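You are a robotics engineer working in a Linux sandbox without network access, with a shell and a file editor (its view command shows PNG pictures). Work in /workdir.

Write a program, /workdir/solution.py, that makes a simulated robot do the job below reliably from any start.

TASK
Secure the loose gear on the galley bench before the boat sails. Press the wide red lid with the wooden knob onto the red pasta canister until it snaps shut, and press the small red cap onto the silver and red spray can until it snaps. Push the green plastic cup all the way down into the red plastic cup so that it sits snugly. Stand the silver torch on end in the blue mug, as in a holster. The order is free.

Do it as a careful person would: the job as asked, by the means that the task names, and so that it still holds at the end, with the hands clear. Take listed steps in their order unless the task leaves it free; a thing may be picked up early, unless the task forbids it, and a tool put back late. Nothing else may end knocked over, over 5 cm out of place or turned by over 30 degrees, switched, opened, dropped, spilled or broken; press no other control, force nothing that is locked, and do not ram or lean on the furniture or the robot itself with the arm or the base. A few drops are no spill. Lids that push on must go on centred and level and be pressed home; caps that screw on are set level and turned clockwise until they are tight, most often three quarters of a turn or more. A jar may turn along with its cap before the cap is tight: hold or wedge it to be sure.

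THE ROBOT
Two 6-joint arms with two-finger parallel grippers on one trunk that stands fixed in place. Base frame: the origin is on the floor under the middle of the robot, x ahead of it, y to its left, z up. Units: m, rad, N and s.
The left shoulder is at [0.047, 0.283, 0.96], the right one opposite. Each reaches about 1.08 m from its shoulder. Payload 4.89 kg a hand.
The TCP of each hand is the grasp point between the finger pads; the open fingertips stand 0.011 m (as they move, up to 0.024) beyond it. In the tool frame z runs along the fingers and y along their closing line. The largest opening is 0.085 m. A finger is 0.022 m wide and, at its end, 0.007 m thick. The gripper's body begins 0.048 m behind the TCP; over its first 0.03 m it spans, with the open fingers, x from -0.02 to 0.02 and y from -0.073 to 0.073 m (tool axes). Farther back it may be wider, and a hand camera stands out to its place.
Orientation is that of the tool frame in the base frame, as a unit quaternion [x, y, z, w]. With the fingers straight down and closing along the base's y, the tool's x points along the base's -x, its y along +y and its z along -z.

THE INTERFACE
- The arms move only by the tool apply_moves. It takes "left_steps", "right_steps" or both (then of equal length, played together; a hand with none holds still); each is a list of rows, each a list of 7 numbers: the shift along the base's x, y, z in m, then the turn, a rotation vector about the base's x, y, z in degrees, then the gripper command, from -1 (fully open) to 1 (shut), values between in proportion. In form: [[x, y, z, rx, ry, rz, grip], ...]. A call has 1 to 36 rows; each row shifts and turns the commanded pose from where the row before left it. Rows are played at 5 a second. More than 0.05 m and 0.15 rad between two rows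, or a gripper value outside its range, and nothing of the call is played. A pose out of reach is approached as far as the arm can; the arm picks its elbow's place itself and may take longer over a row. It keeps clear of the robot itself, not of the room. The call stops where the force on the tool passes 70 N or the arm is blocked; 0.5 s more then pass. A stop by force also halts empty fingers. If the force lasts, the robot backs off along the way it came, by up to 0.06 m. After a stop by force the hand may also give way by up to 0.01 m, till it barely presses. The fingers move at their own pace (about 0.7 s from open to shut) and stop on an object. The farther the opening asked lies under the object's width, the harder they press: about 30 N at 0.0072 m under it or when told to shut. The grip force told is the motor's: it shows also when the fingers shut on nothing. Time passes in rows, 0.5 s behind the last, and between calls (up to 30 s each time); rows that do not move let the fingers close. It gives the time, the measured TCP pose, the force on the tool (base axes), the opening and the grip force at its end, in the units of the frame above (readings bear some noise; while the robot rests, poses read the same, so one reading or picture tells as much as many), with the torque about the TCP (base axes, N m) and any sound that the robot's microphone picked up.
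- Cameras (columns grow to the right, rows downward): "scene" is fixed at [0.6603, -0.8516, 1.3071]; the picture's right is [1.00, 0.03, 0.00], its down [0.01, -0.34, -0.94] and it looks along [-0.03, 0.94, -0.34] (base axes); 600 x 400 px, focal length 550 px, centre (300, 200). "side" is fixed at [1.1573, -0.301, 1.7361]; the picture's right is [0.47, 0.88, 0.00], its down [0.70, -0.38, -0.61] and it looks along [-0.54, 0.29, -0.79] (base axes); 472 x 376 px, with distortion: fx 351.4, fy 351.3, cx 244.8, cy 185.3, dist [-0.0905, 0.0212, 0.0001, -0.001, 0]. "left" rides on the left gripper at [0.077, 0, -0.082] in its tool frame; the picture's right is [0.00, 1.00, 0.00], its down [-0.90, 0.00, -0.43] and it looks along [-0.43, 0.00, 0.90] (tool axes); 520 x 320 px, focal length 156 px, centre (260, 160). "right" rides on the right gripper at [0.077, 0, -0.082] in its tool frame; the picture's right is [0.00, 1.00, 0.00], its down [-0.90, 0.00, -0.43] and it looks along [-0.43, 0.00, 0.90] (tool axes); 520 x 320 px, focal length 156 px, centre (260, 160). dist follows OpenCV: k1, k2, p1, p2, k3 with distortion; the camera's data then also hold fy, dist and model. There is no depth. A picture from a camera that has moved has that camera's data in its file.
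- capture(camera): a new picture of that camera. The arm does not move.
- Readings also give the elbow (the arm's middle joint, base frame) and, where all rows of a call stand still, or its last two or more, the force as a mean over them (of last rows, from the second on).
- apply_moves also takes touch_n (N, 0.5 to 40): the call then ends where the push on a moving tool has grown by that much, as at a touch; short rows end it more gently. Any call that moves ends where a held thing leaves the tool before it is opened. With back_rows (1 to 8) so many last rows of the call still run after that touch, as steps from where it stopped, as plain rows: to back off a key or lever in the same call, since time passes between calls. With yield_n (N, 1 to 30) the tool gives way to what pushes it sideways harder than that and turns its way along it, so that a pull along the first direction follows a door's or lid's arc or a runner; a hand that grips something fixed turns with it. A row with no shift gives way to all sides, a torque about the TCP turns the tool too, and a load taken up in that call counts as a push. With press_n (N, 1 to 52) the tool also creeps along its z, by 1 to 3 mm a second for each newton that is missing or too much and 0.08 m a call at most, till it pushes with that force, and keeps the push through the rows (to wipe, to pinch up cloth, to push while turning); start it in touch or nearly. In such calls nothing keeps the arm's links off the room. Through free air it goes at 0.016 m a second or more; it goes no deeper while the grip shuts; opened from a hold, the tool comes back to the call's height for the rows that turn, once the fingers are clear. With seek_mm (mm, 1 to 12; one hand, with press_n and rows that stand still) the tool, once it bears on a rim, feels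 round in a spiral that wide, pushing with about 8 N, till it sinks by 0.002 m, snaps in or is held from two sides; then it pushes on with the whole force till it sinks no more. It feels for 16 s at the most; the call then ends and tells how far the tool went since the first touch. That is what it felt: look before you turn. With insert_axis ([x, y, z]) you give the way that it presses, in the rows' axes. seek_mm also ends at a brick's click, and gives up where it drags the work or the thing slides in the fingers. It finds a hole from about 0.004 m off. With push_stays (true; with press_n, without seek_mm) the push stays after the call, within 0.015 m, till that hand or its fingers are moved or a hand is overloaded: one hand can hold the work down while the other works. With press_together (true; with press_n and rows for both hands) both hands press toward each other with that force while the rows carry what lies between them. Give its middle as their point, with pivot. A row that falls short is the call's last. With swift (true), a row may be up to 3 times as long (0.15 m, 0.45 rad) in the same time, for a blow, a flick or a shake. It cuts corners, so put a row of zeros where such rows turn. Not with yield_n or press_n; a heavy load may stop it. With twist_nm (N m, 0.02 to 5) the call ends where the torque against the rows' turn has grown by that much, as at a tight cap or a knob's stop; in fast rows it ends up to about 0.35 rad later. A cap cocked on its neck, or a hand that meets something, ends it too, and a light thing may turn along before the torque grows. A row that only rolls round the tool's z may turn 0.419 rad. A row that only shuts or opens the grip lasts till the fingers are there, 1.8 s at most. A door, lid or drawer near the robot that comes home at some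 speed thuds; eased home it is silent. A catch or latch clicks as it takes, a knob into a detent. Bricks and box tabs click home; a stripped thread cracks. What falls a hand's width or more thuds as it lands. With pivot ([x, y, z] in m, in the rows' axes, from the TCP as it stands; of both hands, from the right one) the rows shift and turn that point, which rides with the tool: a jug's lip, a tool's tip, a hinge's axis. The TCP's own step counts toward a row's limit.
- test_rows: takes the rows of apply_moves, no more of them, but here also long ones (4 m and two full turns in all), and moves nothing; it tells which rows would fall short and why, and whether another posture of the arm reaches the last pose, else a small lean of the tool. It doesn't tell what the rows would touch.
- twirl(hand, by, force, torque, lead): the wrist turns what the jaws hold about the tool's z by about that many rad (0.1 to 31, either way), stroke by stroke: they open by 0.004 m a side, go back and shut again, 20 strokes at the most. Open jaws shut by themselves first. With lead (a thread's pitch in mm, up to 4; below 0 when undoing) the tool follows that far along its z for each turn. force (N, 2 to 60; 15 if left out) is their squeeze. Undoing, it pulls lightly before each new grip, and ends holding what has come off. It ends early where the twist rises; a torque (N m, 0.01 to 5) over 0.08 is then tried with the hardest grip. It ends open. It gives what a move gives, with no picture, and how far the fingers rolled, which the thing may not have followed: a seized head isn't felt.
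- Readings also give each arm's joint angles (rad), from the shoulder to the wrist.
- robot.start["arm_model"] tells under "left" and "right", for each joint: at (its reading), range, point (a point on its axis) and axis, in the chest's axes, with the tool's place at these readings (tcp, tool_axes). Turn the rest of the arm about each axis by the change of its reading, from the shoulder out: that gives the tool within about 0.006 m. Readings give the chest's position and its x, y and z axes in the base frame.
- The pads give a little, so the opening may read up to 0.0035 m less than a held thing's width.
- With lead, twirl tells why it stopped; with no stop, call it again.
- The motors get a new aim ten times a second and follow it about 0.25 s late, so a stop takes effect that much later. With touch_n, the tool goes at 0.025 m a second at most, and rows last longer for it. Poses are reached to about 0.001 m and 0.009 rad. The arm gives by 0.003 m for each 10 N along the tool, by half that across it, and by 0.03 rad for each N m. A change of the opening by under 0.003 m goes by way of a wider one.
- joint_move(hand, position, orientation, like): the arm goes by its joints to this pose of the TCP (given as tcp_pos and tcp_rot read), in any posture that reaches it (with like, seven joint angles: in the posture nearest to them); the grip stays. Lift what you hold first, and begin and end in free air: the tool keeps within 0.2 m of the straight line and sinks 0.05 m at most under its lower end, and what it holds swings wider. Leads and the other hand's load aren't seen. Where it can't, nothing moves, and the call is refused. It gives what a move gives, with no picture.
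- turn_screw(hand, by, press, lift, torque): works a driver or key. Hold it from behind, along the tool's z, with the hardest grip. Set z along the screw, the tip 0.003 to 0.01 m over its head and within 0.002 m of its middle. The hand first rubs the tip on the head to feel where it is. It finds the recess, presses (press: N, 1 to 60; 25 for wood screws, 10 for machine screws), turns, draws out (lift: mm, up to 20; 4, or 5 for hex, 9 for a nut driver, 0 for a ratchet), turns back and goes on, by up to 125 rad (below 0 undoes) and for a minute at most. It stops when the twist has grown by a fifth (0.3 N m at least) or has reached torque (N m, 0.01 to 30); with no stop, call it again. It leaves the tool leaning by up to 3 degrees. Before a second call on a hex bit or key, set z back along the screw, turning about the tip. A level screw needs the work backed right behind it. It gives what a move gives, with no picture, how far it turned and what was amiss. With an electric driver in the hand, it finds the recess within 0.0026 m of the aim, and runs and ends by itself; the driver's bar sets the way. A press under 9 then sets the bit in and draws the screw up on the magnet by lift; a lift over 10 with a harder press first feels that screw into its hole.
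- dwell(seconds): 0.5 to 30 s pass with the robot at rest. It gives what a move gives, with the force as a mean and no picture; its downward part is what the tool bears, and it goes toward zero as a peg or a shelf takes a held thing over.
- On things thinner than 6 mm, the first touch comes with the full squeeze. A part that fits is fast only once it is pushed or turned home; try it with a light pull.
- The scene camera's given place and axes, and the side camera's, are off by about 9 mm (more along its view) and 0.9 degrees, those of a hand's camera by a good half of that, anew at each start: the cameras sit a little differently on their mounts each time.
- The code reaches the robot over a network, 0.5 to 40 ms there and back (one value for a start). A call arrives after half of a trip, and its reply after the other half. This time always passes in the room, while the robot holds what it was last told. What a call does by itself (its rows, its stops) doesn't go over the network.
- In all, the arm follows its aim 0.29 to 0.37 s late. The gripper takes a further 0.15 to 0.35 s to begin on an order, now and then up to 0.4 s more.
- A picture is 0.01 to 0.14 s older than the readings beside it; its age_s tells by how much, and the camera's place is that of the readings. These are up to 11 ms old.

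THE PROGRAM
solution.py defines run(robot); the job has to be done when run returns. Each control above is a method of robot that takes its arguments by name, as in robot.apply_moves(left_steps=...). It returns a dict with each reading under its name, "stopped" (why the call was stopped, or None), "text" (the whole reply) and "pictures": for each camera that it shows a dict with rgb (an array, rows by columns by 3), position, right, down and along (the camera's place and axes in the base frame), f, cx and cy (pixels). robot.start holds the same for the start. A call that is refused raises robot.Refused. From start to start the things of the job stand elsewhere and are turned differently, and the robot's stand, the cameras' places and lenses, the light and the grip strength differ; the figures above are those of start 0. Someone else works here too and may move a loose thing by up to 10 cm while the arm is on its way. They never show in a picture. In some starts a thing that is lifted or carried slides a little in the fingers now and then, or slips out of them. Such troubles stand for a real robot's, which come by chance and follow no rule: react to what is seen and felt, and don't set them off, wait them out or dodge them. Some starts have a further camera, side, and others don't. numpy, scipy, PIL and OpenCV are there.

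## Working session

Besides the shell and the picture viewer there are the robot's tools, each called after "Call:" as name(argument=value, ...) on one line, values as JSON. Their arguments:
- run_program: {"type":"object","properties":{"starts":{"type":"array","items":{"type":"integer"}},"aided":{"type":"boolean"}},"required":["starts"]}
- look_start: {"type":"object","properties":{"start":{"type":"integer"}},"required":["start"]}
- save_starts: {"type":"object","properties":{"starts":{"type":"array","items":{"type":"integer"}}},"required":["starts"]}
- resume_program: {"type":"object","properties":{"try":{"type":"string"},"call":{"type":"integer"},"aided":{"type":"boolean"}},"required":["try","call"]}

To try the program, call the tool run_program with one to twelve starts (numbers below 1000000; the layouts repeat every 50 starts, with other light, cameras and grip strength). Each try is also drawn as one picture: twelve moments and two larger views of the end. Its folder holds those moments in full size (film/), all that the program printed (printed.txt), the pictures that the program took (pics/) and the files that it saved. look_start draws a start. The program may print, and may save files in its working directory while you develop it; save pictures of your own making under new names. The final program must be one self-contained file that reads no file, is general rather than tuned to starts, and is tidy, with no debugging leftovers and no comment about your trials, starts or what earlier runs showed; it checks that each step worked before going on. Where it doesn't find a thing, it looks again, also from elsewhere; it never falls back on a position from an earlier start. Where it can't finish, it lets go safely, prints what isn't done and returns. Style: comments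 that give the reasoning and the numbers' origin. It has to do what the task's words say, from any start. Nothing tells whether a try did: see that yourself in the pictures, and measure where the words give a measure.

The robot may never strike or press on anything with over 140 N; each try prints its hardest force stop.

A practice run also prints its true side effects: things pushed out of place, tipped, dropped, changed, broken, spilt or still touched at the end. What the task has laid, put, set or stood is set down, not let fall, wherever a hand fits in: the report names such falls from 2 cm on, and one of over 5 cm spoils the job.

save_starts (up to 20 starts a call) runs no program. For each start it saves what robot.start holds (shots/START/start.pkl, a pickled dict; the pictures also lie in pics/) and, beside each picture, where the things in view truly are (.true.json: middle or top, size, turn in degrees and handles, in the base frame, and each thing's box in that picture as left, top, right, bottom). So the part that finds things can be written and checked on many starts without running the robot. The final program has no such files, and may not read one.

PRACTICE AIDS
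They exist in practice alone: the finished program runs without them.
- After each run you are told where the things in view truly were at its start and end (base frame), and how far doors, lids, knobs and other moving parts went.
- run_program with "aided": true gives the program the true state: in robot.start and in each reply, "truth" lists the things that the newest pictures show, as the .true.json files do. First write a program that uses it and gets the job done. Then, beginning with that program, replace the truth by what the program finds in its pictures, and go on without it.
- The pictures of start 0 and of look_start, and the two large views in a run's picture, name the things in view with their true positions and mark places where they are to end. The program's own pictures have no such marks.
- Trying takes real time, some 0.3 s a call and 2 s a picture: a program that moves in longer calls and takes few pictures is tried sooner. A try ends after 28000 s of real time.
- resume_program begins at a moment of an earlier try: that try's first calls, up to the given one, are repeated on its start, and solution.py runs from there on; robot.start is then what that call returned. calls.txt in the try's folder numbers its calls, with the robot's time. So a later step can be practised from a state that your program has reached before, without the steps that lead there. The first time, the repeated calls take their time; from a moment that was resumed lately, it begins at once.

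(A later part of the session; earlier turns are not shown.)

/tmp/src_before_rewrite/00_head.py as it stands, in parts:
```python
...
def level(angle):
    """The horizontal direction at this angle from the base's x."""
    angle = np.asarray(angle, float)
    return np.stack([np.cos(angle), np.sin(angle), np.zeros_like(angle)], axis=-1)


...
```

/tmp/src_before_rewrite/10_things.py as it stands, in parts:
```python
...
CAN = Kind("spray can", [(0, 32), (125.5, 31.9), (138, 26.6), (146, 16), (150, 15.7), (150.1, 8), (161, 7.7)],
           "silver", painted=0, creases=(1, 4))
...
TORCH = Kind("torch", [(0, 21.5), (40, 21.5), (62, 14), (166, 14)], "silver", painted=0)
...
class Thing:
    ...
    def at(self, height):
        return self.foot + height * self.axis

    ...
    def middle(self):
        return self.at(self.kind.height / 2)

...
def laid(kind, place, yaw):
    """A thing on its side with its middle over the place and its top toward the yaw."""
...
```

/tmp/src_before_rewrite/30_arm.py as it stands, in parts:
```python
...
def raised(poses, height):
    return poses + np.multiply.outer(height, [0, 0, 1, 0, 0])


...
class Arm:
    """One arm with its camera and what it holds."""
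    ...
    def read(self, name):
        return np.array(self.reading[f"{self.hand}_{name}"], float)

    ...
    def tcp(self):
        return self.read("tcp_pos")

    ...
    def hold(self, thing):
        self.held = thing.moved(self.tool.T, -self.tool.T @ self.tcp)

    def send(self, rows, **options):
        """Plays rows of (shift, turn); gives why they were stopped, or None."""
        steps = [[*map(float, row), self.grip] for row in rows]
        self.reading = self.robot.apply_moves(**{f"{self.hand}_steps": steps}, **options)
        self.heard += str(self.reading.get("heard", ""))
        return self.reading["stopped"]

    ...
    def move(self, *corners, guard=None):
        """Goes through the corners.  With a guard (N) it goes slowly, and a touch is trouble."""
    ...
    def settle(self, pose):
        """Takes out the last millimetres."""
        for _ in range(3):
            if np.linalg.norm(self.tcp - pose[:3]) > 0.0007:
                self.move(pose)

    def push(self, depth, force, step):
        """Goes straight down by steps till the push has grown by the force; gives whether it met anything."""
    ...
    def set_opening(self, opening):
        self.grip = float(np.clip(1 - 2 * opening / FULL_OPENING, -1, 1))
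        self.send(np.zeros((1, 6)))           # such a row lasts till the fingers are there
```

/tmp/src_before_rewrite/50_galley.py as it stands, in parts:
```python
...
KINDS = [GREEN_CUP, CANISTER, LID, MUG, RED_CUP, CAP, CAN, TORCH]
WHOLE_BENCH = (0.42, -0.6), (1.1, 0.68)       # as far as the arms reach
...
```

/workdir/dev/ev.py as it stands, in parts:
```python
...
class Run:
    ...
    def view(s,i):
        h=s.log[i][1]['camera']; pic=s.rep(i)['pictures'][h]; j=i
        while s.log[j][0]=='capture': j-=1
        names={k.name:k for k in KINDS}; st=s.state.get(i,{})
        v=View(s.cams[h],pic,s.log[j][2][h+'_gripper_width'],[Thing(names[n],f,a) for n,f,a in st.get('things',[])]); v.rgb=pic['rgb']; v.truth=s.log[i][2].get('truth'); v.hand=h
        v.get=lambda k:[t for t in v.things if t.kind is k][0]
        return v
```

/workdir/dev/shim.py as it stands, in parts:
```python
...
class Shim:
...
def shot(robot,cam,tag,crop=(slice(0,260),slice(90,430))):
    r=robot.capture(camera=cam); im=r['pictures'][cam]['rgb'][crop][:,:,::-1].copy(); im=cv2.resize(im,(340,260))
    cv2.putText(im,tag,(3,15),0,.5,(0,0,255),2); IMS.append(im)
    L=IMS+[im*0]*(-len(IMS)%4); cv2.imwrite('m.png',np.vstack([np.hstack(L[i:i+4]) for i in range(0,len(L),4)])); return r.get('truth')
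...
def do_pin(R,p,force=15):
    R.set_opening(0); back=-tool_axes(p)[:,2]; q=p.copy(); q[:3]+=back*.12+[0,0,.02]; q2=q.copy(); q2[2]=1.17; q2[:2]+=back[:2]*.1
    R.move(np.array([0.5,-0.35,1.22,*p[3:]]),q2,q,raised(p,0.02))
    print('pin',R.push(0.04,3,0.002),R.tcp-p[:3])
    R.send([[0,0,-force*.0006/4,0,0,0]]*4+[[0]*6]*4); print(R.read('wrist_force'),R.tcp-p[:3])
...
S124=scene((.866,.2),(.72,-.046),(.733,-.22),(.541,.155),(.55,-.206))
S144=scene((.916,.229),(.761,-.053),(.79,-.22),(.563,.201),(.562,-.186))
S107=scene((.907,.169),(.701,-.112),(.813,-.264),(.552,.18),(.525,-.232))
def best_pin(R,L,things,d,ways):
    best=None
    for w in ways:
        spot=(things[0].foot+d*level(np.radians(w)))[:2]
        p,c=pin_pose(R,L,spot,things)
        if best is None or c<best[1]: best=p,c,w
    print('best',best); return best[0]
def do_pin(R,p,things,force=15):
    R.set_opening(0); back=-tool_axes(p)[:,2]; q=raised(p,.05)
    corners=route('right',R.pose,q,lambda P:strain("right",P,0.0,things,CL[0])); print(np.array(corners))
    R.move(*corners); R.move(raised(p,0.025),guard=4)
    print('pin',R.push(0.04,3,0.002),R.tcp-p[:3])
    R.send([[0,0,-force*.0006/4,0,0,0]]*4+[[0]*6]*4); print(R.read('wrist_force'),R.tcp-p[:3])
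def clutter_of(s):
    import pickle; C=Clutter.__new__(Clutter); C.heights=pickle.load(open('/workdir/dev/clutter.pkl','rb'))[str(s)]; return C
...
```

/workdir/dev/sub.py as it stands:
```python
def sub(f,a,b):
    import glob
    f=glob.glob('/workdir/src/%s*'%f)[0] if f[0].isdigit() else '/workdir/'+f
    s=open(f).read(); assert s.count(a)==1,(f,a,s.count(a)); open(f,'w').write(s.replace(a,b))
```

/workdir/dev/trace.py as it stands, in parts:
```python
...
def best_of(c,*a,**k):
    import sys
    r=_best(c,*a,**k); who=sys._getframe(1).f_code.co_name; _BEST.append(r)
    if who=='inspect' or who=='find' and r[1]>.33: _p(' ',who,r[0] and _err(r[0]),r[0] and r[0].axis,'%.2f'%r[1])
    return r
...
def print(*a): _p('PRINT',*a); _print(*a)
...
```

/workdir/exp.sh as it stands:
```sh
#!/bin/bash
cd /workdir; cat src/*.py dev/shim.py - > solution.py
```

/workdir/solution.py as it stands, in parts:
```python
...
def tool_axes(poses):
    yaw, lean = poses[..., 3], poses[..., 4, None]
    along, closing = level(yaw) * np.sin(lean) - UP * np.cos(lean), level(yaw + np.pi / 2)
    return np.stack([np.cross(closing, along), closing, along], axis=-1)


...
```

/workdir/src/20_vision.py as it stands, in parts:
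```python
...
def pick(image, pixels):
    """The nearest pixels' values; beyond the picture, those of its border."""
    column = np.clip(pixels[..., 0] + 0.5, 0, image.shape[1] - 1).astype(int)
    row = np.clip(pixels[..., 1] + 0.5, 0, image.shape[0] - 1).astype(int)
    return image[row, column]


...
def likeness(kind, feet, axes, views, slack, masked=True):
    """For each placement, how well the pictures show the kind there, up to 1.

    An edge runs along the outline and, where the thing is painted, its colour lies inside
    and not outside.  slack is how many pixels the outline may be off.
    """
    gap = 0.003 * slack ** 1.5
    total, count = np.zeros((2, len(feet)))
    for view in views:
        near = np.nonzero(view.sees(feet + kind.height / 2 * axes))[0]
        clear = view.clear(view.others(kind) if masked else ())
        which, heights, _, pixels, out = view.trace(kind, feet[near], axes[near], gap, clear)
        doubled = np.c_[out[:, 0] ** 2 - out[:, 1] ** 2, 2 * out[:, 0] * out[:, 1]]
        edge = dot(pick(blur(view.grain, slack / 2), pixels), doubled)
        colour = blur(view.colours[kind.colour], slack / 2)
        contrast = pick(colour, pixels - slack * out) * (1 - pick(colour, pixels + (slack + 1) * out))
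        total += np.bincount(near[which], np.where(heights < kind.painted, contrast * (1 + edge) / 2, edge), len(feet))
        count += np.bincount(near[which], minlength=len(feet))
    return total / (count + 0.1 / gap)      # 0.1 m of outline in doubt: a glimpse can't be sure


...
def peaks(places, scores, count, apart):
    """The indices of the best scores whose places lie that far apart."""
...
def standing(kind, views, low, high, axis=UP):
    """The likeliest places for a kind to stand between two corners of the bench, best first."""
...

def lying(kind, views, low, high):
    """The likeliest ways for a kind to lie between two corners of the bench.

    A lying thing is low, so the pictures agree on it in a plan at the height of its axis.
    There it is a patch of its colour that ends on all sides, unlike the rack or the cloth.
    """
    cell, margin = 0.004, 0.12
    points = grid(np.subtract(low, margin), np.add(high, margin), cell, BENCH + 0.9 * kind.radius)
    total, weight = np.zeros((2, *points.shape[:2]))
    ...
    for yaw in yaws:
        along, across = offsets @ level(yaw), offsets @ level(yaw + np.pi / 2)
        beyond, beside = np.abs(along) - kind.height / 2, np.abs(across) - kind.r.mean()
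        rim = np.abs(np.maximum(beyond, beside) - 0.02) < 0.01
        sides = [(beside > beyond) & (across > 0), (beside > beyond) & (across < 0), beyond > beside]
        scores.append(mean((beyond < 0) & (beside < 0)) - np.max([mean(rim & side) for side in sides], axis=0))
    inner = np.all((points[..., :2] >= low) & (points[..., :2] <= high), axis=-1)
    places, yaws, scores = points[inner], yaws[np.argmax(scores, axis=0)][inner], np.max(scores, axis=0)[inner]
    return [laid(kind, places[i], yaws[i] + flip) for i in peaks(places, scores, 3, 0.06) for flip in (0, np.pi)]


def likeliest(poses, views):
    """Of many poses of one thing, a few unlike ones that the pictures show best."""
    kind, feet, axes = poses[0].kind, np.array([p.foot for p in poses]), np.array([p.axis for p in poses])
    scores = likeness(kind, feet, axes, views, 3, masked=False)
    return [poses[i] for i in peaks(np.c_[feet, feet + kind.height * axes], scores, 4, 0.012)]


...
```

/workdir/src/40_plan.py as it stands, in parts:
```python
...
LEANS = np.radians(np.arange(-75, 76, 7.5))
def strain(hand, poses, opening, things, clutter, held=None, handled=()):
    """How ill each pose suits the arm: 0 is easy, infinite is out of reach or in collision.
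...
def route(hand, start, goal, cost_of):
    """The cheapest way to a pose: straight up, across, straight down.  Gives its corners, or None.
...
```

```bash
cd /workdir && python3 - <<'E'
exec(open('/workdir/dev/sub.py').read())
sub('20','''        contrast = pick(colour, pixels - slack * out) * (1 - pick(colour, pixels + (slack + 1) * out))
        total += np.bincount(near[which], np.where(heights < kind.painted, contrast * (1 + edge) / 2, edge), len(feet))
''','''        inside, outside = pick(colour, pixels - slack * out), pick(colour, pixels + (slack + 1) * out)
        painted, bare = inside * (1 - outside) * (1 + edge) / 2, edge * (1 - WW * pick(colour, pixels + (slack + OO) * out) * (kind.colour == "silver"))
        total += np.bincount(near[which], np.where(heights < kind.painted, painted, bare), len(feet))
''')
sub('20','''    return [laid(kind, places[i], yaws[i] + flip) for i in peaks(places, scores, 3, 0.06) for flip in (0, np.pi)]
''','''    # Shadows blur the patch, so the outline has the last word on its place and its ends.
    nudges = list(product(np.arange(-2, 3) * 0.008, np.arange(-2, 3) * 0.004, np.radians(np.arange(-15, 16, 5)), (0, np.pi)))
    return [likeliest([laid(kind, places[i] + along * level(yaws[i]) + aside * level(yaws[i] + np.pi / 2),
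                            yaws[i] + swing + flip) for along, aside, swing, flip in nudges], views)[0]
            for i in peaks(places, scores, 4, 0.06)]
''')
E
cat > /tmp/d3.py <<'E'
exec(open('/workdir/dev/ev.py').read())
import re
names={k.name:k for k in KINDS}
for d in sorted(glob.glob('/workdir/runs/03[23]_*')+glob.glob('/workdir/runs/016_*')):
    R=Run(d.split('/')[-1])
    caps=[i for i,e in enumerate(R.log[:24]) if e[0]=='capture'][:10]
    views=[R.view(c) for c in caps]
    first=min(i for i in R.state if i>caps[-1]); th=R.view(first).things
    tr={}
    for v in views:
        for t in v.truth or []:
            if t['name']=='torch': tr[TORCH]=np.array(t['centre'])
            if t['name']=='penetrating oil can': tr[CAN]=np.array(t['centre'])
    line=d[-3:]
    for WW,OO in ((0,3),(.7,3),(1,5)):
      line+=' |'
      for kind in (CAN,TORCH):
        for v in views: v.things=[t for t in th if t.kind is not TORCH and t.kind is not kind]
        t0=time.time()
        C=standing(kind,views,*WHOLE_BENCH)+(lying(kind,views,*WHOLE_BENCH) if kind is TORCH else [])
        res=[best_of([c],views) for c in C]
        T=max([s for t,s in res if t and np.linalg.norm(t.middle-tr[kind])<.012],default=0); F=max([s for t,s in res if t and np.linalg.norm(t.middle-tr[kind])>=.012],default=0)
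        line+=' %.2f/%.2f'%(T,F)
    print(line,'%.1fs'%(time.time()-t0),flush=True)
E
python3 /tmp/d3.py
```

```text
112 | 0.66/0.43 0.65/0.50 | 0.55/0.44 0.54/0.41 | 0.50/0.44 0.46/0.43 7.2s
120 | 0.64/0.37 0.67/0.33 | 0.57/0.30 0.57/0.28 | 0.54/0.31 0.55/0.33 8.7s
121 | 0.64/0.45 0.64/0.51 | 0.55/0.38 0.51/0.44 | 0.53/0.25 0.48/0.36 7.4s
124 | 0.65/0.40 0.58/0.45 | 0.57/0.32 0.50/0.39 | 0.54/0.45 0.46/0.40 8.3s
135 | 0.54/0.37 0.59/0.40 | 0.45/0.34 0.49/0.37 | 0.43/0.33 0.51/0.38 7.9s
144 | 0.67/0.40 0.67/0.47 | 0.59/0.34 0.57/0.32 | 0.54/0.34 0.58/0.32 7.6s
201 | 0.67/0.39 0.67/0.46 | 0.57/0.34 0.54/0.38 | 0.54/0.36 0.52/0.33 7.1s
202 | 0.68/0.42 0.61/0.55 | 0.58/0.42 0.48/0.37 | 0.53/0.42 0.47/0.37 8.0s
203 | 0.63/0.39 0.71/0.45 | 0.54/0.39 0.59/0.40 | 0.50/0.39 0.57/0.40 6.7s
204 | 0.67/0.41 0.64/0.45 | 0.59/0.24 0.52/0.44 | 0.57/0.24 0.40/0.42 5.7s
205 | 0.66/0.41 0.67/0.46 | 0.56/0.31 0.57/0.40 | 0.53/0.29 0.55/0.37 7.7s
206 | 0.59/0.36 0.60/0.41 | 0.51/0.20 0.51/0.34 | 0.47/0.20 0.51/0.34 8.6s
200 | 0.58/0.34 0.65/0.39 | 0.50/0.24 0.54/0.37 | 0.47/0.29 0.53/0.37 8.1s
207 | 0.67/0.38 0.60/0.47 | 0.59/0.38 0.48/0.40 | 0.56/0.37 0.48/0.33 8.2s
208 | 0.61/0.40 0.70/0.52 | 0.52/0.28 0.58/0.44 | 0.49/0.33 0.58/0.41 5.8s
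209 | 0.60/0.34 0.59/0.44 | 0.54/0.25 0.54/0.34 | 0.51/0.24 0.53/0.34 6.3s
210 | 0.65/0.40 0.62/0.47 | 0.54/0.39 0.53/0.42 | 0.49/0.40 0.52/0.42 6.1s
Still running in the background as job /tmp/bash_jobs.1000/5533965e530a (pid 6616).
```

```bash
cd /workdir && kill -- -$(cat /tmp/bash_jobs.1000/5533965e530a/pid); python3 - <<'E'
exec(open('/workdir/dev/sub.py').read())
sub('20','''        inside, outside = pick(colour, pixels - slack * out), pick(colour, pixels + (slack + 1) * out)
        painted, bare = inside * (1 - outside) * (1 + edge) / 2, edge * (1 - WW * pick(colour, pixels + (slack + OO) * out) * (kind.colour == "silver"))
        total += np.bincount(near[which], np.where(heights < kind.painted, painted, bare), len(feet))
''','''        contrast = pick(colour, pixels - slack * out) * (1 - pick(colour, pixels + (slack + 1) * out))
        total += np.bincount(near[which], np.where(heights < kind.painted, contrast * (1 + edge) / 2, edge), len(feet))
''')
E
cat > /tmp/d3.py <<'E'
src=open('/workdir/dev/ev.py').read()
exec(src)
import re,inspect
S=open('/workdir/src/20_vision.py').read()
f=S[S.index('def lying('):S.index('def likeliest(')].replace('    # Shadows blur','    SC[:]=[scores[i] for i in peaks(places, scores, 4, 0.06)]\n    # Shadows blur')
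SC=[]; exec(f)
for d in sorted(glob.glob('/workdir/runs/03[23]_*')+glob.glob('/workdir/runs/016_*')):
    R=Run(d.split('/')[-1])
    caps=[i for i,e in enumerate(R.log[:24]) if e[0]=='capture'][:10]
    views=[R.view(c) for c in caps]
    first=min(i for i in R.state if i>caps[-1]); th=R.view(first).things
    tr=[np.array(t['centre']) for v in views for t in v.truth or [] if t['name']=='torch'][0]
    for v in views: v.things=[t for t in th if t.kind is not TORCH]
    C=lying(TORCH,views,*WHOLE_BENCH)
    res=[best_of([c],views) for c in C]
    print(d[-3:],*['%s p%.2f s%.2f (%.2f,%.2f) |'%('T' if t and np.linalg.norm(t.middle-tr)<.012 else ' ',p,s,*c.middle[:2]) for (t,s),p,c in zip(res,SC,C)],flush=True)
E
python3 /tmp/d3.py
```

```text
112 T p0.63 s0.65 (0.63,0.16) |   p0.48 s0.33 (1.03,-0.47) |   p0.45 s0.39 (1.00,-0.54) |   p0.40 s0.36 (0.85,-0.45) |
120 T p0.61 s0.67 (0.64,0.22) |   p0.40 s0.33 (0.88,0.66) |   p0.38 s0.10 (0.87,-0.09) |   p0.35 s0.17 (0.63,-0.12) |
121 T p0.54 s0.64 (0.50,0.16) |   p0.39 s0.22 (0.63,-0.18) |   p0.39 s0.30 (0.74,-0.50) |   p0.36 s0.44 (0.48,0.12) |
124 T p0.56 s0.58 (0.53,0.01) |   p0.39 s0.17 (0.61,-0.21) |   p0.38 s0.34 (0.75,-0.49) |   p0.38 s0.33 (0.89,-0.59) |
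135 T p0.59 s0.59 (0.71,0.14) |   p0.45 s0.37 (0.99,-0.55) |   p0.41 s0.33 (0.85,-0.45) |   p0.40 s0.29 (1.03,-0.48) |
144 T p0.60 s0.67 (0.65,0.00) |   p0.44 s0.29 (0.94,-0.55) |   p0.39 s0.26 (0.60,-0.15) |   p0.36 s0.37 (0.80,-0.44) |
201 T p0.52 s0.67 (0.58,0.12) |   p0.43 s0.20 (0.68,-0.05) |   p0.36 s0.26 (0.94,-0.54) |   p0.34 s0.22 (1.05,0.24) |
202 T p0.46 s0.61 (0.55,0.11) |   p0.43 s0.33 (0.95,-0.55) |   p0.38 s0.29 (0.99,-0.49) |   p0.37 s0.08 (1.00,0.15) |
203 T p0.57 s0.71 (0.65,0.15) |   p0.46 s0.26 (1.03,-0.48) |   p0.46 s0.37 (0.99,-0.55) |   p0.43 s0.37 (0.85,-0.45) |
204 T p0.54 s0.64 (0.51,-0.02) |   p0.34 s0.00 (1.06,0.44) |   p0.33 s0.21 (1.01,0.28) |   p0.33 s0.37 (0.75,-0.39) |
205 T p0.58 s0.67 (0.62,-0.02) |   p0.46 s0.28 (0.98,-0.54) |   p0.46 s0.18 (0.94,-0.59) |   p0.38 s0.35 (0.80,-0.49) |
206 T p0.54 s0.60 (0.60,0.01) |   p0.41 s0.33 (0.94,-0.55) |   p0.41 s0.31 (0.98,-0.48) |   p0.41 s0.36 (0.80,-0.44) |
200 T p0.58 s0.65 (0.66,0.15) |   p0.44 s0.37 (0.99,-0.54) |   p0.42 s0.31 (0.90,0.33) |   p0.41 s0.23 (0.94,0.32) |
207 T p0.55 s0.60 (0.50,0.02) |   p0.44 s0.32 (0.89,-0.60) |   p0.43 s0.29 (0.93,-0.53) |   p0.40 s0.30 (0.75,-0.49) |
208 T p0.52 s0.70 (0.60,0.03) |   p0.45 s0.27 (0.98,-0.53) |   p0.44 s0.29 (0.93,-0.59) |   p0.39 s0.34 (0.80,-0.49) |
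209 T p0.60 s0.59 (0.61,0.31) |   p0.45 s0.21 (0.59,-0.22) |   p0.43 s0.36 (0.80,-0.40) |   p0.40 s0.31 (0.98,-0.40) |
210 T p0.56 s0.62 (0.52,0.14) |   p0.36 s0.31 (0.51,0.08) |   p0.36 s0.34 (0.75,-0.50) |   p0.36 s0.19 (0.66,0.30) |
211   p0.40 s0.35 (0.75,-0.44) | T p0.40 s0.50 (0.50,0.19) |   p0.38 s0.31 (0.89,-0.54) |   p0.35 s0.28 (0.93,-0.49) |
212 T p0.62 s0.67 (0.63,0.17) |   p0.53 s0.37 (0.99,-0.55) |   p0.44 s0.30 (1.04,-0.48) |   p0.39 s0.34 (0.85,-0.45) |
```

```bash
cd /workdir && ./exp.sh <<'E'
def run(robot):
    robot=Shim(robot); R=Arm(robot,'right'); R.grip=1.0
    def lid():
        T=robot.capture(camera='right').get('truth'); return [(t['name'],t['centre'],t.get('tilt')) for t in T if t['name'] in('lid','canister')]
    print(R.tcp,R.read('grasp_force'),lid())
    t=R.reading['clock']
    st=R.send(np.zeros((5,6)),press_n=15,seek_mm=5,insert_axis=[0,0,-1])
    print(R.reading['text']); print(R.tcp,R.heard,R.reading['clock']-t,lid())
    R.set_opening(.06); R.move(raised(R.pose,.05)); print(lid())
E
```

```text
(no output)
```

Call:
resume_program(try="033_start200", call=49, aided=true)

```text
start 200: the program ran to its end; ended at 148 s after 9 calls; force stops 0; side effects: none; picture: runs/034_start200/film.png
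truly, at the start (base frame, m): canister middle [0.853, -0.199, 0.927], turned -9.0 degrees; penetrating oil can middle [0.6, 0.385, 0.941], turned -158.0 degrees; plastic cup middle [0.903, 0.277, 0.911], turned 22.0 degrees; spare beaker top [0.833, 0.044, 0.864], turned 85.0 degrees; torch middle [0.666, 0.154, 0.882], turned -22.0 degrees; mug blue top [0.601, -0.149, 0.864], turned 108.0 degrees; enamel mug middle [0.596, -0.135, 0.9], turned 108.0 degrees; lid middle [0.69, -0.36, 0.882], turned -90.0 degrees; lid middle [0.71, 0.38, 0.883], turned -90.0 degrees
truly, at the end (base frame, m): canister middle [0.853, -0.199, 0.927], turned -8.0 degrees; penetrating oil can middle [0.6, 0.385, 0.941], turned -158.0 degrees; plastic cup middle [0.903, 0.277, 0.911], turned 22.0 degrees; spare beaker top [0.833, 0.044, 0.864], turned 85.0 degrees; torch middle [0.666, 0.154, 0.882], turned -22.0 degrees; mug blue top [0.601, -0.149, 0.864], turned 108.0 degrees; lid middle [0.853, -0.199, 1.003], turned 175.0 degrees; cereal bowl middle [1.0, -0.06, 0.894], turned -90.0 degrees; plastic cup middle [0.833, 0.044, 0.91], turned 85.0 degrees; enamel mug middle [0.596, -0.135, 0.9], turned 108.0 degrees; funnel middle [1.115, -0.23, 0.922], turned -90.0 degrees; kitchen scale middle [0.94, -0.445, 0.869], turned -90.0 degrees; teaspoon middle [1.095, -0.05, 0.867], turned -85.0 degrees; kitchen scale tare button middle [0.854, -0.5, 0.879], slid to -0.0 (shut 0.0, open 0.002); flask cup middle [1.24, -0.23, 1.092], turned -90.0 degrees; lid middle [1.24, -0.135, 1.07], turned -90.0 degrees
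truly, parts that move: top drawer unit drawer slides from 0 (shut) to 475 (open) mm: 0 at the start, 0 to 0 on the way, 0 at the end; kitchen scale tare button slides from 0 (shut) to 2 (open) mm: -0 at the start, -0 to -0 on the way, -0 at the end
[ 0.852 -0.201  1.039] 33.9 [('canister', [0.853, -0.199, 0.928], 0), ('lid', [0.852, -0.2, 1.009], 3), ('lid', [1.24, -0.135, 1.07], 0)]
clock: 144.4
left_tcp_pos: [0.3792, 0.5501, 1.2505]
left_tcp_rot: [0.002, 1.0, 0.001, 0.001]
left_wrist_force: [-0.4, 0.4, -0.2]
left_mean force: [0.09, 0.01, -0.07]
left_ft_torque: [0.0, 0.03, -0.02]
left_gripper_width: 0.0853
left_grasp_force: 0.1
left_joint angles: [-0.785, -0.363, 0.0, 1.583, 1.222, 1.571, -0.789]
left_elbow: [-0.0423, 0.3058, 1.3572]
right_tcp_pos: [0.8521, -0.199, 1.0329]
right_tcp_rot: [0.815, 0.577, 0.053, -0.026]
right_wrist_force: [-0.6, 0.3, 0.4]
right_mean force: [1.1, 0.81, 6.95]
right_ft_torque: [-0.06, -0.01, 0.0]
right_gripper_width: 0.02
right_grasp_force: 33.9
right_joint angles: [0.079, 0.784, 0.0, 0.773, 1.621, 1.471, 1.991]
right_elbow: [0.3565, -0.3908, 1.2601]
right joints allow a turn about the tool's z of: [1.047, -5.061]
the right tool went since the first touch: [-0.0001, 0.0015, -0.0014]
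chest position: [0.0003, 0.0001, 0.9602]
chest axes: [[1.0, 0.0, 0.0], [0.0, 1.0, 0.0], [0.0, 0.0, 1.0]]
heard: snap
stopped in row 5 (right hand): it sank and bears again, or is held from two sides; the commanded pose is now the measured one
[ 0.852 -0.199  1.033] snap 2.8000000000000114 [('canister', [0.853, -0.199, 0.927], 0), ('lid', [0.853, -0.199, 1.003], 0), ('lid', [1.24, -0.135, 1.07], 0)]
[('canister', [0.853, -0.199, 0.927], 0), ('lid', [0.853, -0.199, 1.003], 0), ('lid', [1.24, -0.135, 1.07], 0)]
```

```bash
cd /workdir && sed -n 46,53p runs/033_start200/calls.txt | cut -c1-200; ./exp.sh <<'E'
def run(robot):
    robot=Shim(robot); R=Arm(robot,'right'); R.grip=1.0
    def lid():
        T=robot.capture(camera='right').get('truth'); return [(t['name'],t['centre'],t.get('tilt')) for t in T if t['name'] in('lid','canister') and t['centre'][0]<1]
    print(R.tcp,R.read('grasp_force'),lid())
    p=R.pose; p[2]=1.062; R.move(p); p[:2]+=[0.003,-0.001]; R.settle(p)
    R.push(0.025,4,0.004); print(R.tcp,lid())
    t=R.reading['clock']
    st=R.send(np.zeros((5,6)),press_n=15,seek_mm=5,insert_axis=[0,0,-1])
    print(st,[l for l in R.reading['text'].split('\n') if 'went' in l]); print(R.tcp,R.heard,R.reading['clock']-t,lid())
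    R.push(0.012,15,0.001); print(R.tcp,R.heard)
    R.set_opening(.06); R.move(raised(R.pose,.05)); print(lid())
E
```

```text
46 136.3 s apply_moves
47 137.7 s apply_moves
48 139.2 s apply_moves
49 140.5 s apply_moves
50 142.0 s dwell
51 142.8 s apply_moves
52 144.5 s apply_moves
53 147.5 s apply_moves
```

Call:
resume_program(try="033_start200", call=49, aided=true)

```text
start 200: the program ran to its end; ended at 159 s after 16 calls; force stops 0; side effects: none; picture: runs/035_start200/film.png
truly, at the start (base frame, m): canister middle [0.853, -0.199, 0.927], turned -9.0 degrees; penetrating oil can middle [0.6, 0.385, 0.941], turned -158.0 degrees; plastic cup middle [0.903, 0.277, 0.911], turned 22.0 degrees; spare beaker top [0.833, 0.044, 0.864], turned 85.0 degrees; torch middle [0.666, 0.154, 0.882], turned -22.0 degrees; mug blue top [0.601, -0.149, 0.864], turned 108.0 degrees; enamel mug middle [0.596, -0.135, 0.9], turned 108.0 degrees; lid middle [0.69, -0.36, 0.882], turned -90.0 degrees; lid middle [0.71, 0.38, 0.883], turned -90.0 degrees
truly, at the end (base frame, m): canister middle [0.854, -0.199, 0.927], turned -9.0 degrees; penetrating oil can middle [0.6, 0.385, 0.941], turned -158.0 degrees; plastic cup middle [0.903, 0.277, 0.911], turned 22.0 degrees; spare beaker top [0.833, 0.044, 0.864], turned 85.0 degrees; torch middle [0.666, 0.154, 0.882], turned -22.0 degrees; mug blue top [0.601, -0.149, 0.864], turned 108.0 degrees; lid middle [0.854, -0.199, 1.003], turned 175.0 degrees; cereal bowl middle [1.0, -0.06, 0.894], turned -90.0 degrees; plastic cup middle [0.833, 0.044, 0.91], turned 85.0 degrees; enamel mug middle [0.596, -0.135, 0.9], turned 108.0 degrees; funnel middle [1.115, -0.23, 0.922], turned -90.0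 degrees; kitchen scale middle [0.94, -0.445, 0.869], turned -90.0 degrees; teaspoon middle [1.095, -0.05, 0.867], turned -85.0 degrees; kitchen scale tare button middle [0.854, -0.5, 0.879], slid to -0.0 (shut 0.0, open 0.002); flask cup middle [1.24, -0.23, 1.092], turned -90.0 degrees; lid middle [1.24, -0.135, 1.07], turned -90.0 degrees
truly, parts that move: kitchen scale tare button slides from 0 (shut) to 2 (open) mm: -0 at the start, -0 to -0 on the way, -0 at the end
[ 0.852 -0.201  1.039] 33.9 [('canister', [0.853, -0.199, 0.928], 0), ('lid', [0.852, -0.2, 1.009], 3)]
[ 0.854 -0.202  1.036] [('canister', [0.853, -0.199, 0.928], 0), ('lid', [0.854, -0.2, 1.007], 4)]
stopped in row 5 (right hand): it sank and bears again, or is held from two sides; the commanded pose is now the measured one ['the right tool went since the first touch: [-0.0005, 0.0014, -0.0014]']
[ 0.854 -0.2    1.033] snap 2.700000000000017 [('canister', [0.854, -0.199, 0.928], 0), ('lid', [0.854, -0.2, 1.003], 1)]
[ 0.853 -0.2    1.033] snap
[('canister', [0.854, -0.199, 0.927], 0), ('lid', [0.854, -0.199, 1.003], 0)]
```

```bash
cd /workdir && ./exp.sh <<'E'
def run(robot):
    robot=Shim(robot); R=Arm(robot,'right'); R.grip=1.0
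    def lid():
        T=robot.capture(camera='right').get('truth'); return [(t['centre'],t.get('tilt')) for t in T if t['name'] in('lid','canister') and t['centre'][0]<1]
    p0=R.pose; p0[2]=1.062
    for off in ([0,-.002],[-.002,0],[0,.005],[.005,0],[-.003,-.003]):
        p=R.pose; p[2]=1.062; R.move(p); p=p0.copy(); p[:2]+=off; R.settle(p)
        R.push(0.02,4,0.004); print(off,R.tcp,lid())
        if R.tcp[2]>1.045: break
    t=R.reading['clock']
    st=R.send(np.zeros((5,6)),press_n=15,seek_mm=5,insert_axis=[0,0,-1])
    print(st,[l for l in R.reading['text'].split('\n') if 'went' in l]); print(R.tcp,R.heard,R.reading['clock']-t,lid())
    R.push(0.012,15,0.001); print(R.tcp,R.heard)
    R.set_opening(.06); R.move(raised(R.pose,.05)); print(lid())
E
```

```text
(no output)
```

Call:
resume_program(try="033_start200", call=49, aided=true)

```text
start 200: the program ran to its end; ended at 159 s after 15 calls; force stops 0; side effects: none; picture: runs/036_start200/film.png
truly, at the start (base frame, m): canister middle [0.853, -0.199, 0.927], turned -9.0 degrees; penetrating oil can middle [0.6, 0.385, 0.941], turned -158.0 degrees; plastic cup middle [0.903, 0.277, 0.911], turned 22.0 degrees; spare beaker top [0.833, 0.044, 0.864], turned 85.0 degrees; torch middle [0.666, 0.154, 0.882], turned -22.0 degrees; mug blue top [0.601, -0.149, 0.864], turned 108.0 degrees; enamel mug middle [0.596, -0.135, 0.9], turned 108.0 degrees; lid middle [0.69, -0.36, 0.882], turned -90.0 degrees; lid middle [0.71, 0.38, 0.883], turned -90.0 degrees
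truly, at the end (base frame, m): canister middle [0.852, -0.199, 0.927], turned -8.0 degrees; penetrating oil can middle [0.6, 0.385, 0.941], turned -158.0 degrees; plastic cup middle [0.903, 0.277, 0.911], turned 22.0 degrees; spare beaker top [0.833, 0.044, 0.864], turned 85.0 degrees; torch middle [0.666, 0.154, 0.882], turned -22.0 degrees; mug blue top [0.601, -0.149, 0.864], turned 108.0 degrees; lid middle [0.852, -0.199, 1.003], turned 176.0 degrees; cereal bowl middle [1.0, -0.06, 0.894], turned -90.0 degrees; plastic cup middle [0.833, 0.044, 0.91], turned 85.0 degrees; enamel mug middle [0.596, -0.135, 0.9], turned 108.0 degrees; funnel middle [1.115, -0.23, 0.922], turned -90.0 degrees; kitchen scale middle [0.94, -0.445, 0.869], turned -90.0 degrees; teaspoon middle [1.095, -0.05, 0.867], turned -85.0 degrees; kitchen scale tare button middle [0.854, -0.5, 0.879], slid to -0.0 (shut 0.0, open 0.002); flask cup middle [1.24, -0.23, 1.092], turned -90.0 degrees; lid middle [1.24, -0.135, 1.07], turned -90.0 degrees
truly, parts that move: kitchen scale tare button slides from 0 (shut) to 2 (open) mm: -0 at the start, -0 to -0 on the way, -0 at the end
[0, -0.002] [ 0.853 -0.203  1.051] [([0.853, -0.199, 0.927], 0), ([0.852, -0.201, 1.021], 5)]
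stopped in row 5 (right hand): it sank and bears again, or is held from two sides; the commanded pose is now the measured one ['the right tool went since the first touch: [-0.0005, 0.002, -0.0026]']
[ 0.852 -0.201  1.033] snap 4.599999999999994 [([0.852, -0.2, 0.928], 1), ([0.853, -0.2, 1.003], 1)]
[ 0.852 -0.2    1.033] snap
[([0.852, -0.199, 0.927], 0), ([0.852, -0.199, 1.003], 0)]
```

```bash
cd /workdir && for d in runs/01[7-9]_* runs/02[0-1]_* runs/02[7-9]_*; do echo "== $d"; awk '/^def run\(robot\)/{buf=""} {buf=buf"\n"$0} END{print buf}' $d/solution.py | grep -E "L\.(send|move)|ray=" | cut -c1-170 | head -6; tail -3 $d/printed.txt | cut -c1-170; done
```

```text
== runs/017_start124
-0.003 0 0.9941 [0.2, 0.3, 10.5] [-0.08, -0.05, 0.01]   
-0.003 0 0.9937 [-0.2, 0.0, 15.8] [-0.08, -0.02, 0.03]   [([0.725, -0.054, 0.956], -56.0, 12), ([0.732, -0.06, 0.914], 151.0, 12)]
{'name': 'canister', 'centre': [0.733, -0.22, 0.927], 'size': [0.106, 0.106, 0.135], 'yaw': -108.0, 'tilt': 0, 'foot_top_z': [0.86, 0.995]}
== runs/018_start124
        L.send([[0.0,0.0,0.004,0,0,0]]*2+[[0]*6]*6); print(i,L.tcp,L.read('wrist_force'),L.opening,L.reading['right_wrist_force'],L.reading['stopped'],L.heard)
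7 [0.865 0.199 1.015] [-1.7 -1.5 -3.1] 0.0727 [1.3, 1.2, 6.5] None 
8 [0.865 0.199 1.022] [-2.5 -3.  -4.5] 0.0727 [2.7, 3.3, 6.8] None 
9 [0.864 0.199 1.03 ] [-3.5 -3.6 -5.4] 0.0724 [1.7, 3.5, 7.4] None 
== runs/019_start124
    L.send([[0.0,0.0,0.006,0,0,0]]*4)
        L.send([[0.0,0.0,0.002,0,0,0]]*2+[[0]*6]*4); print(i,L.tcp,L.read('wrist_force'),L.opening,L.reading['right_wrist_force'],L.reading['stopped'],L.heard)
12 [0.865 0.199 1.025] [-1.8 -2.8 -5.3] 0.0724 [0.8, 2.4, 5.5] None 
13 [0.865 0.199 1.028] [-1.9 -2.7 -7.4] 0.0724 [2.5, 2.7, 7.2] None 
14 [0.865 0.199 1.031] [-2.3 -3.4 -9.4] 0.0724 [2.3, 3.0, 8.8] None 
== runs/020_start124
    L.send([[0.0,0.0,0.002,0,0,0]]*3)
        L.send([[0.0,0.002,0.001,0,0,0]]*2+[[0]*6]*3); print(i,L.tcp,L.read('wrist_force'),L.read('ft_torque'),L.opening,L.reading['right_wrist_force'],L.reading['stopped
    L.send([[0.0,0.0,0.01,0,0,0]]*4,touch_n=5)
13 [0.865 0.256 0.985] [ 1.3 -2.6 -0.7] [-0.03  0.01 -0.03] 0.0724 [0.6, -0.3, -0.3] None 
14 [0.864 0.258 0.987] [-0.8 -4.7 -1.8] [-0.09 -0.03  0.03] 0.0724 [-1.3, 0.5, 0.3] None 
15 [0.864 0.262 0.99 ] [-1.2 -4.8 -0.1] [-0.07  0.03  0.05] 0.0724 [0.0, 0.5, 0.6] None 
== runs/021_start124
    L.send([[0.0,0.0,0.004,0,0,0]]*5)
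        L.send([[0.0,0.0,0.002,0,0,0]]*2+[[0]*6]*3); print(i,L.tcp[2],L.read('wrist_force'),L.read('ft_torque')[:2],L.opening,L.reading['right_wrist_force'],L.reading['st
    R.move(*corners); R.move(raised(p,0.025),guard=4)
    ~~~~~~^^^^^^^^^^
TypeError: <run_path>.Arm.move() argument after * must be an iterable, not NoneType
== runs/027_start144
    P=R.tcp+R.tool[:,2]*.024; P[2]=BENCH; h=level(np.radians(80)); ray=np.sin(.5)*h+np.cos(.5)*UP
    L.send([[0,0,.008,0,0,0]]*4)
    print(L.send([[*d,*rv]]*10,pivot=list(map(float,L.load.foot-L.tcp)),touch_n=12),L.load.foot-P,L.load.axis,ray); out=[]
        L.send([[*(ray*.0015),0,0,0]]*2+[[0]*6]*3); F=L.read('wrist_force'); out.append('%.0f'%-(F@ray))
[-3.  -2.  26.3] [-0. -0.  0.]
None [0.007 0.04  0.075] [0.078 0.472 0.878] [0.083 0.472 0.878]
-0 1 -1 0 1 2 4 6 7 8 11 13 15 18 20 20 23 26 29 30 33 35 36 0.0726 [5.1, 16.2, 31.4] None
== runs/028_start144
    h=level(np.radians(80)); ray=np.sin(.5)*h+np.cos(.5)*UP; out=[]
            if L.send([[0,0,0,*(ray*sign*3.3)]]*3+[[0]*6]): print(L.reading['stopped'])
17/-0.02 17/0.05 16/-0.05 16/-0.00 16/0.02 15/0.01 17/0.02 16/-0.01 | 15/-0.01 16/0.02 16/0.02 16/-0.02 16/-0.01 15/-0.00 15/-0.01 15/0.02 14/-0.03 14/-0.00 15/-0.00 14/0
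== runs/029_start107
    P=R.tcp+R.tool[:,2]*.024; P[2]=BENCH; h=level(np.radians(80)); ray=np.sin(.5)*h+np.cos(.5)*UP
    L.send([[0,0,.008,0,0,0]]*4)
    print(L.send([[*d,*rv]]*10,pivot=list(map(float,L.load.foot-L.tcp)),touch_n=12),L.load.foot-P,L.load.axis,ray); out=[]
        L.send([[*(ray*.0015),0,0,0]]*2+[[0]*6]*3); F=L.read('wrist_force'); out.append('%.0f'%-(F@ray))
[-5.6 -2.7 39.4] [-0.     0.     0.001]
None [0.008 0.041 0.074] [0.079 0.471 0.878] [0.083 0.472 0.878]
0 -1 -0 1 0 1 0 1 1 2 2 1 4 5 7 9 12 15 18 20 21 21 21 24 22 22 23 26 29 30 32 32 -0 0.0276 [0.5, -0.2, 3.2] stopped in row 5 (left hand): the held thing left the tool; t
```

```bash
cd /workdir && awk '/^def run\(robot\)/{buf=""} {buf=buf"\n"$0} END{print buf}' runs/027_start144/solution.py; head -20 runs/027_start144/printed.txt | cut -c1-200
```

```text
def run(robot):
    robot=Shim(robot); L,R=Arm(robot,'left'),Arm(robot,'right'); L.grip=1.0
    n,S=(144,S144) if L.tcp[1]>.2 else (107,S107)
    CL[0]=clutter_of(n); cup=S[0]; L.hold(cup)
    p=best_pin(R,L,S,.1,[250,260])
    do_pin(R,p,S,30)
    shot(robot,'left','pinned')
    P=R.tcp+R.tool[:,2]*.024; P[2]=BENCH; h=level(np.radians(80)); ray=np.sin(.5)*h+np.cos(.5)*UP
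    L.send([[0,0,.008,0,0,0]]*4)
    d=(P+.085*ray-L.load.foot)/10; rv=np.degrees(.5)*np.cross(UP,h)/10
    print(L.send([[*d,*rv]]*10,pivot=list(map(float,L.load.foot-L.tcp)),touch_n=12),L.load.foot-P,L.load.axis,ray); out=[]
    for i in range(28):
        L.send([[*(ray*.0015),0,0,0]]*2+[[0]*6]*3); F=L.read('wrist_force'); out.append('%.0f'%-(F@ray))
        if i%4==3: shot(robot,'left','s %d F %s'%(3*i+3,out[-1]))
        if -F@ray>36 or L.reading['stopped']: break
    print(' '.join(out),L.opening,L.reading['right_wrist_force'],L.reading['stopped']); shot(robot,'right','end')
best (array([0.88 , 0.133, 0.886, 0.698, 0.524]), np.float64(3.2452950112828303), 250)
[[ 0.381 -0.551  1.249  0.01   0.006]
 [ 0.381 -0.551  1.249  0.01   0.006]
 [ 0.88   0.133  1.019  0.698  0.524]
 [ 0.88   0.133  0.936  0.698  0.524]]
pin True [ 0.    -0.     0.001]
[-3.  -2.  26.3] [-0. -0.  0.]
None [0.007 0.04  0.075] [0.078 0.472 0.878] [0.083 0.472 0.878]
-0 1 -1 0 1 2 4 6 7 8 11 13 15 18 20 20 23 26 29 30 33 35 36 0.0726 [5.1, 16.2, 31.4] None
```

View /workdir/runs/027_start144/m.png

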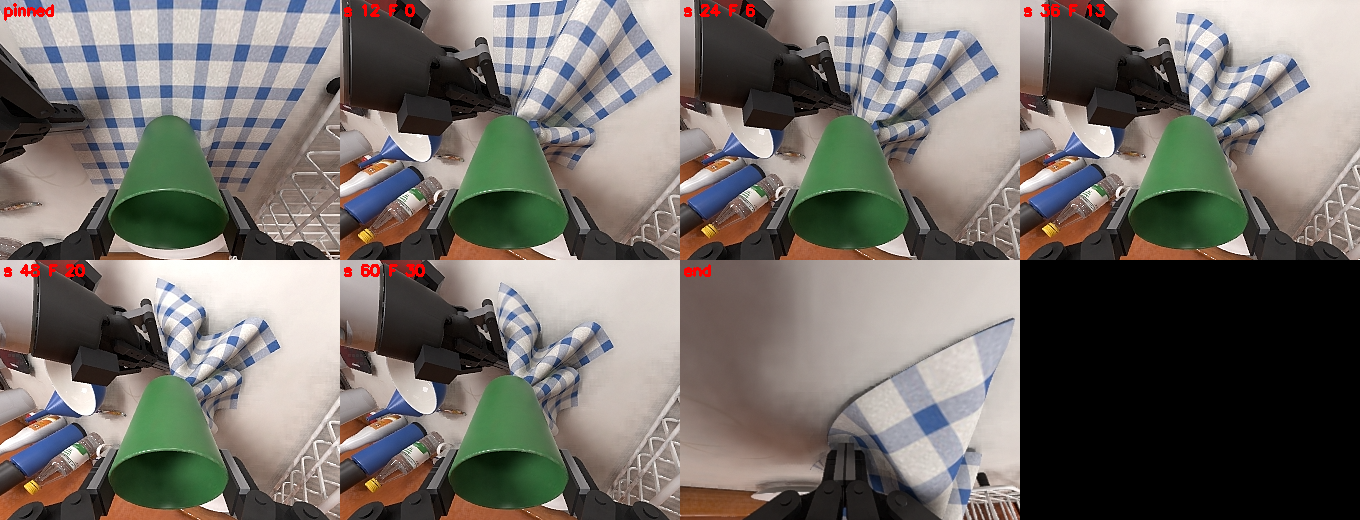

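```bash
cd /workdir && cat >> dev/shim.py <<'E'
def low_grasp(L,S,cup,ways,h=.028):
    poses=np.array([(*cup.at(h),np.radians(y),l) for y in ways for l in LEANS])
    c=sum(strain(L.hand,raised(poses,u),.085,S,CL[0],handled=[cup]) for u in (0,.04))
    i=c.argsort()[:4]; print([(np.degrees(poses[k,3:]).round(),round(c[k],2)) for k in i]); return poses[i[0]]
E
cat > /tmp/d4.py <<'E'
exec(open('/workdir/dev/ev.py').read()); exec(open('/workdir/dev/shim.py').read())
class L: hand='left'
for n,S in ((144,S144),(124,S124),(107,S107)):
    CL[0]=clutter_of(n)
    for h in (.025,.035,.045): print(n,h,end=' '); low_grasp(L,S,S[0],range(0,360,10),h)
E
python3 /tmp/d4.py
```

```text
144 0.025 [(array([130., -60.]), np.float64(4.02)), (array([210., -60.]), np.float64(4.67)), (array([140., -60.]), np.float64(4.86)), (array([120., -60.]), np.float64(7.03))]
144 0.035 [(array([130., -60.]), np.float64(3.46)), (array([140., -60.]), np.float64(3.6)), (array([210., -60.]), np.float64(3.75)), (array([150., -60.]), np.float64(3.85))]
144 0.045 [(array([130., -60.]), np.float64(2.63)), (array([140., -60.]), np.float64(2.78)), (array([150., -60.]), np.float64(3.16)), (array([210., -60.]), np.float64(3.58))]
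124 0.025 [(array([220., -60.]), np.float64(4.44)), (array([140., -60.]), np.float64(5.22)), (array([130., -60.]), np.float64(5.92)), (array([250., -60.]), np.float64(6.59))]
124 0.035 [(array([140., -60.]), np.float64(3.54)), (array([220., -60.]), np.float64(3.75)), (array([150., -60.]), np.float64(4.61)), (array([230., -60.]), np.float64(4.75))]
124 0.045 [(array([140., -60.]), np.float64(2.52)), (array([220., -60.]), np.float64(2.83)), (array([150., -60.]), np.float64(3.51)), (array([130., -60.]), np.float64(3.93))]
107 0.025 [(array([140., -60.]), np.float64(5.75)), (array([120., -60.]), np.float64(6.75)), (array([130., -60.]), np.float64(6.79)), (array([ 80., -60.]), np.float64(8.34))]
107 0.035 [(array([140., -60.]), np.float64(4.24)), (array([200., -60.]), np.float64(4.84)), (array([150., -60.]), np.float64(5.45)), (array([130., -60.]), np.float64(6.0))]
107 0.045 [(array([140., -60.]), np.float64(3.55)), (array([150., -60.]), np.float64(4.64)), (array([200., -60.]), np.float64(4.66)), (array([130., -60.]), np.float64(5.06))]
```

```bash
cd /workdir && ./exp.sh <<'E'
def run(robot):
    robot=Shim(robot); L,R=Arm(robot,'left'),Arm(robot,'right'); L.grip=1.0
    S=S144; CL[0]=clutter_of(144); cup=S[0]
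    g=low_grasp(L,S,cup,[140],.035)
    L.set_opening(.085); L.move(raised(L.pose,.08))
    c=route('left',L.pose,raised(g,.1),lambda P:strain('left',P,.085,S,CL[0])); print(np.array(c)); L.move(*c)
    L.move(g,guard=5); L.set_opening(0); L.hold(cup); print('grasp',L.opening,L.read('grasp_force'))
    p=best_pin(R,L,S,.095,[235,245])
    do_pin(R,p,S,40)
    shot(robot,'left','pinned')
    ray=level(np.radians(55)); out=[]
    L.send([[0,0,.001,0,0,0]]*3)
    for i in range(36):
        L.send([[*(ray*.0015),0,0,0]]*2+[[0]*6]*3); F=L.read('wrist_force'); out.append('%.0f'%-(F@ray))
        if i%4==3: shot(robot,'left','s %d F %s'%(3*i+3,out[-1]))
        if -F@ray>60 or L.reading['stopped']: break
    print(' '.join(out),L.opening,F,L.reading['right_wrist_force'],L.reading['stopped'])
    L.send([[0,0,.005,0,0,0]]*8,touch_n=5); shot(robot,'left','up'); shot(robot,'right','end')
E
```

```text
(no output)
```

Call:
resume_program(try="016_start144", call=79)

```text
start 144: the program crashed; ended at 203 s after 7 calls; force stops 0; side effects: beaker is still touched; picture: runs/037_start144/film.png
truly, at the start (base frame, m): canister middle [0.789, -0.22, 0.927], turned 144.0 degrees; penetrating oil can middle [0.563, 0.201, 0.941], turned 150.0 degrees; plastic cup middle [0.916, 0.229, 0.911], turned -151.0 degrees; spare beaker top [0.761, -0.053, 0.864], turned -178.0 degrees; torch middle [0.653, 0.003, 0.882], turned 92.0 degrees; mug blue top [0.563, -0.186, 0.864], turned 93.0 degrees; enamel mug middle [0.562, -0.171, 0.9], turned 93.0 degrees; lid middle [0.66, 0.38, 0.883], turned -90.0 degrees; plastic cup middle [0.761, -0.053, 0.91], turned -178.0 degrees; lid middle [0.64, -0.36, 0.882], turned -90.0 degrees; dish cloth middle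 [0.89, 0.231, 0.862]
truly, at the end (base frame, m): canister middle [0.789, -0.22, 0.927], turned 144.0 degrees; penetrating oil can middle [0.563, 0.201, 0.941], turned 150.0 degrees; plastic cup middle [0.916, 0.228, 0.911], turned -151.0 degrees; spare beaker top [0.761, -0.053, 0.864], turned -178.0 degrees; torch middle [0.653, 0.003, 0.882], turned 92.0 degrees; mug blue top [0.563, -0.186, 0.864], turned 93.0 degrees; dish cloth middle [0.891, 0.231, 0.862]; side plate middle [1.137, 0.24, 0.87], turned -90.0 degrees; cereal bowl middle [0.95, -0.06, 0.894], turned -90.0 degrees; dish brush middle [0.785, 0.52, 0.88], turned -88.0 degrees; dish rack middle [1.035, 0.515, 0.923], turned 0.0 degrees; plastic cup middle [0.761, -0.053, 0.91], turned -178.0 degrees; teaspoon middle [1.045, -0.05, 0.867], turned -85.0 degrees; top drawer unit drawer middle [0.739, 0.455, 0.743], slid to 0.0 (shut 0.0, open 0.475); lid middle [0.563, 0.201, 1.013], turned -110.0 degrees; enamel mug middle [1.19, -0.035, 0.9], turned -170.0 degrees
truly, parts that move: top drawer unit drawer slides from 0 (shut) to 475 (open) mm: 0 at the start, 0 to 0 on the way, 0 at the end
[(array([140., -60.]), np.float64(3.6)), (array([140., -75.]), np.float64(inf)), (array([140., -68.]), np.float64(inf)), (array([140., -53.]), np.float64(inf))]
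[[ 0.916  0.228  1.032 -0.002  0.261]
 [ 0.916  0.228  1.032 -0.002  0.261]
 [ 0.743  0.267  1.032  1.221 -0.393]
 [ 0.916  0.229  1.032  2.443 -1.047]
 [ 0.916  0.229  0.995  2.443 -1.047]]
Traceback (most recent call last):
  File "solution.py", line 1431, in run
    L.move(g,guard=5); L.set_opening(0); L.hold(cup); print('grasp',L.opening,L.read('grasp_force'))
    ~~~~~~^^^^^^^^^^^
  File "solution.py", line 685, in move
    raise Trouble(f"the {self.hand} arm was stopped: {stopped}")
<run_path>.Trouble: the left arm was stopped: stopped in row 4 (left hand): the force on the tool changed by as much as was asked; the commanded pose now lies on the row's line, as far along as the tool got
```

```bash
cd /workdir && python3 - <<'E'
s=open('solution.py').read()
s=s.replace("L.move(g,guard=5); L.set_opening(0); L.hold(cup); print('grasp',L.opening,L.read('grasp_force'))\n    p=best","q=g.copy(); q[:3]-=.05*tool_axes(g)[:,2]; L.move(raised(q,.075)); L.move(q,g,guard=6); L.set_opening(0); L.hold(cup); print('grasp',L.opening,L.read('grasp_force'))\n    p=best")
open('solution.py','w').write(s)
E
```

```text
(no output)
```

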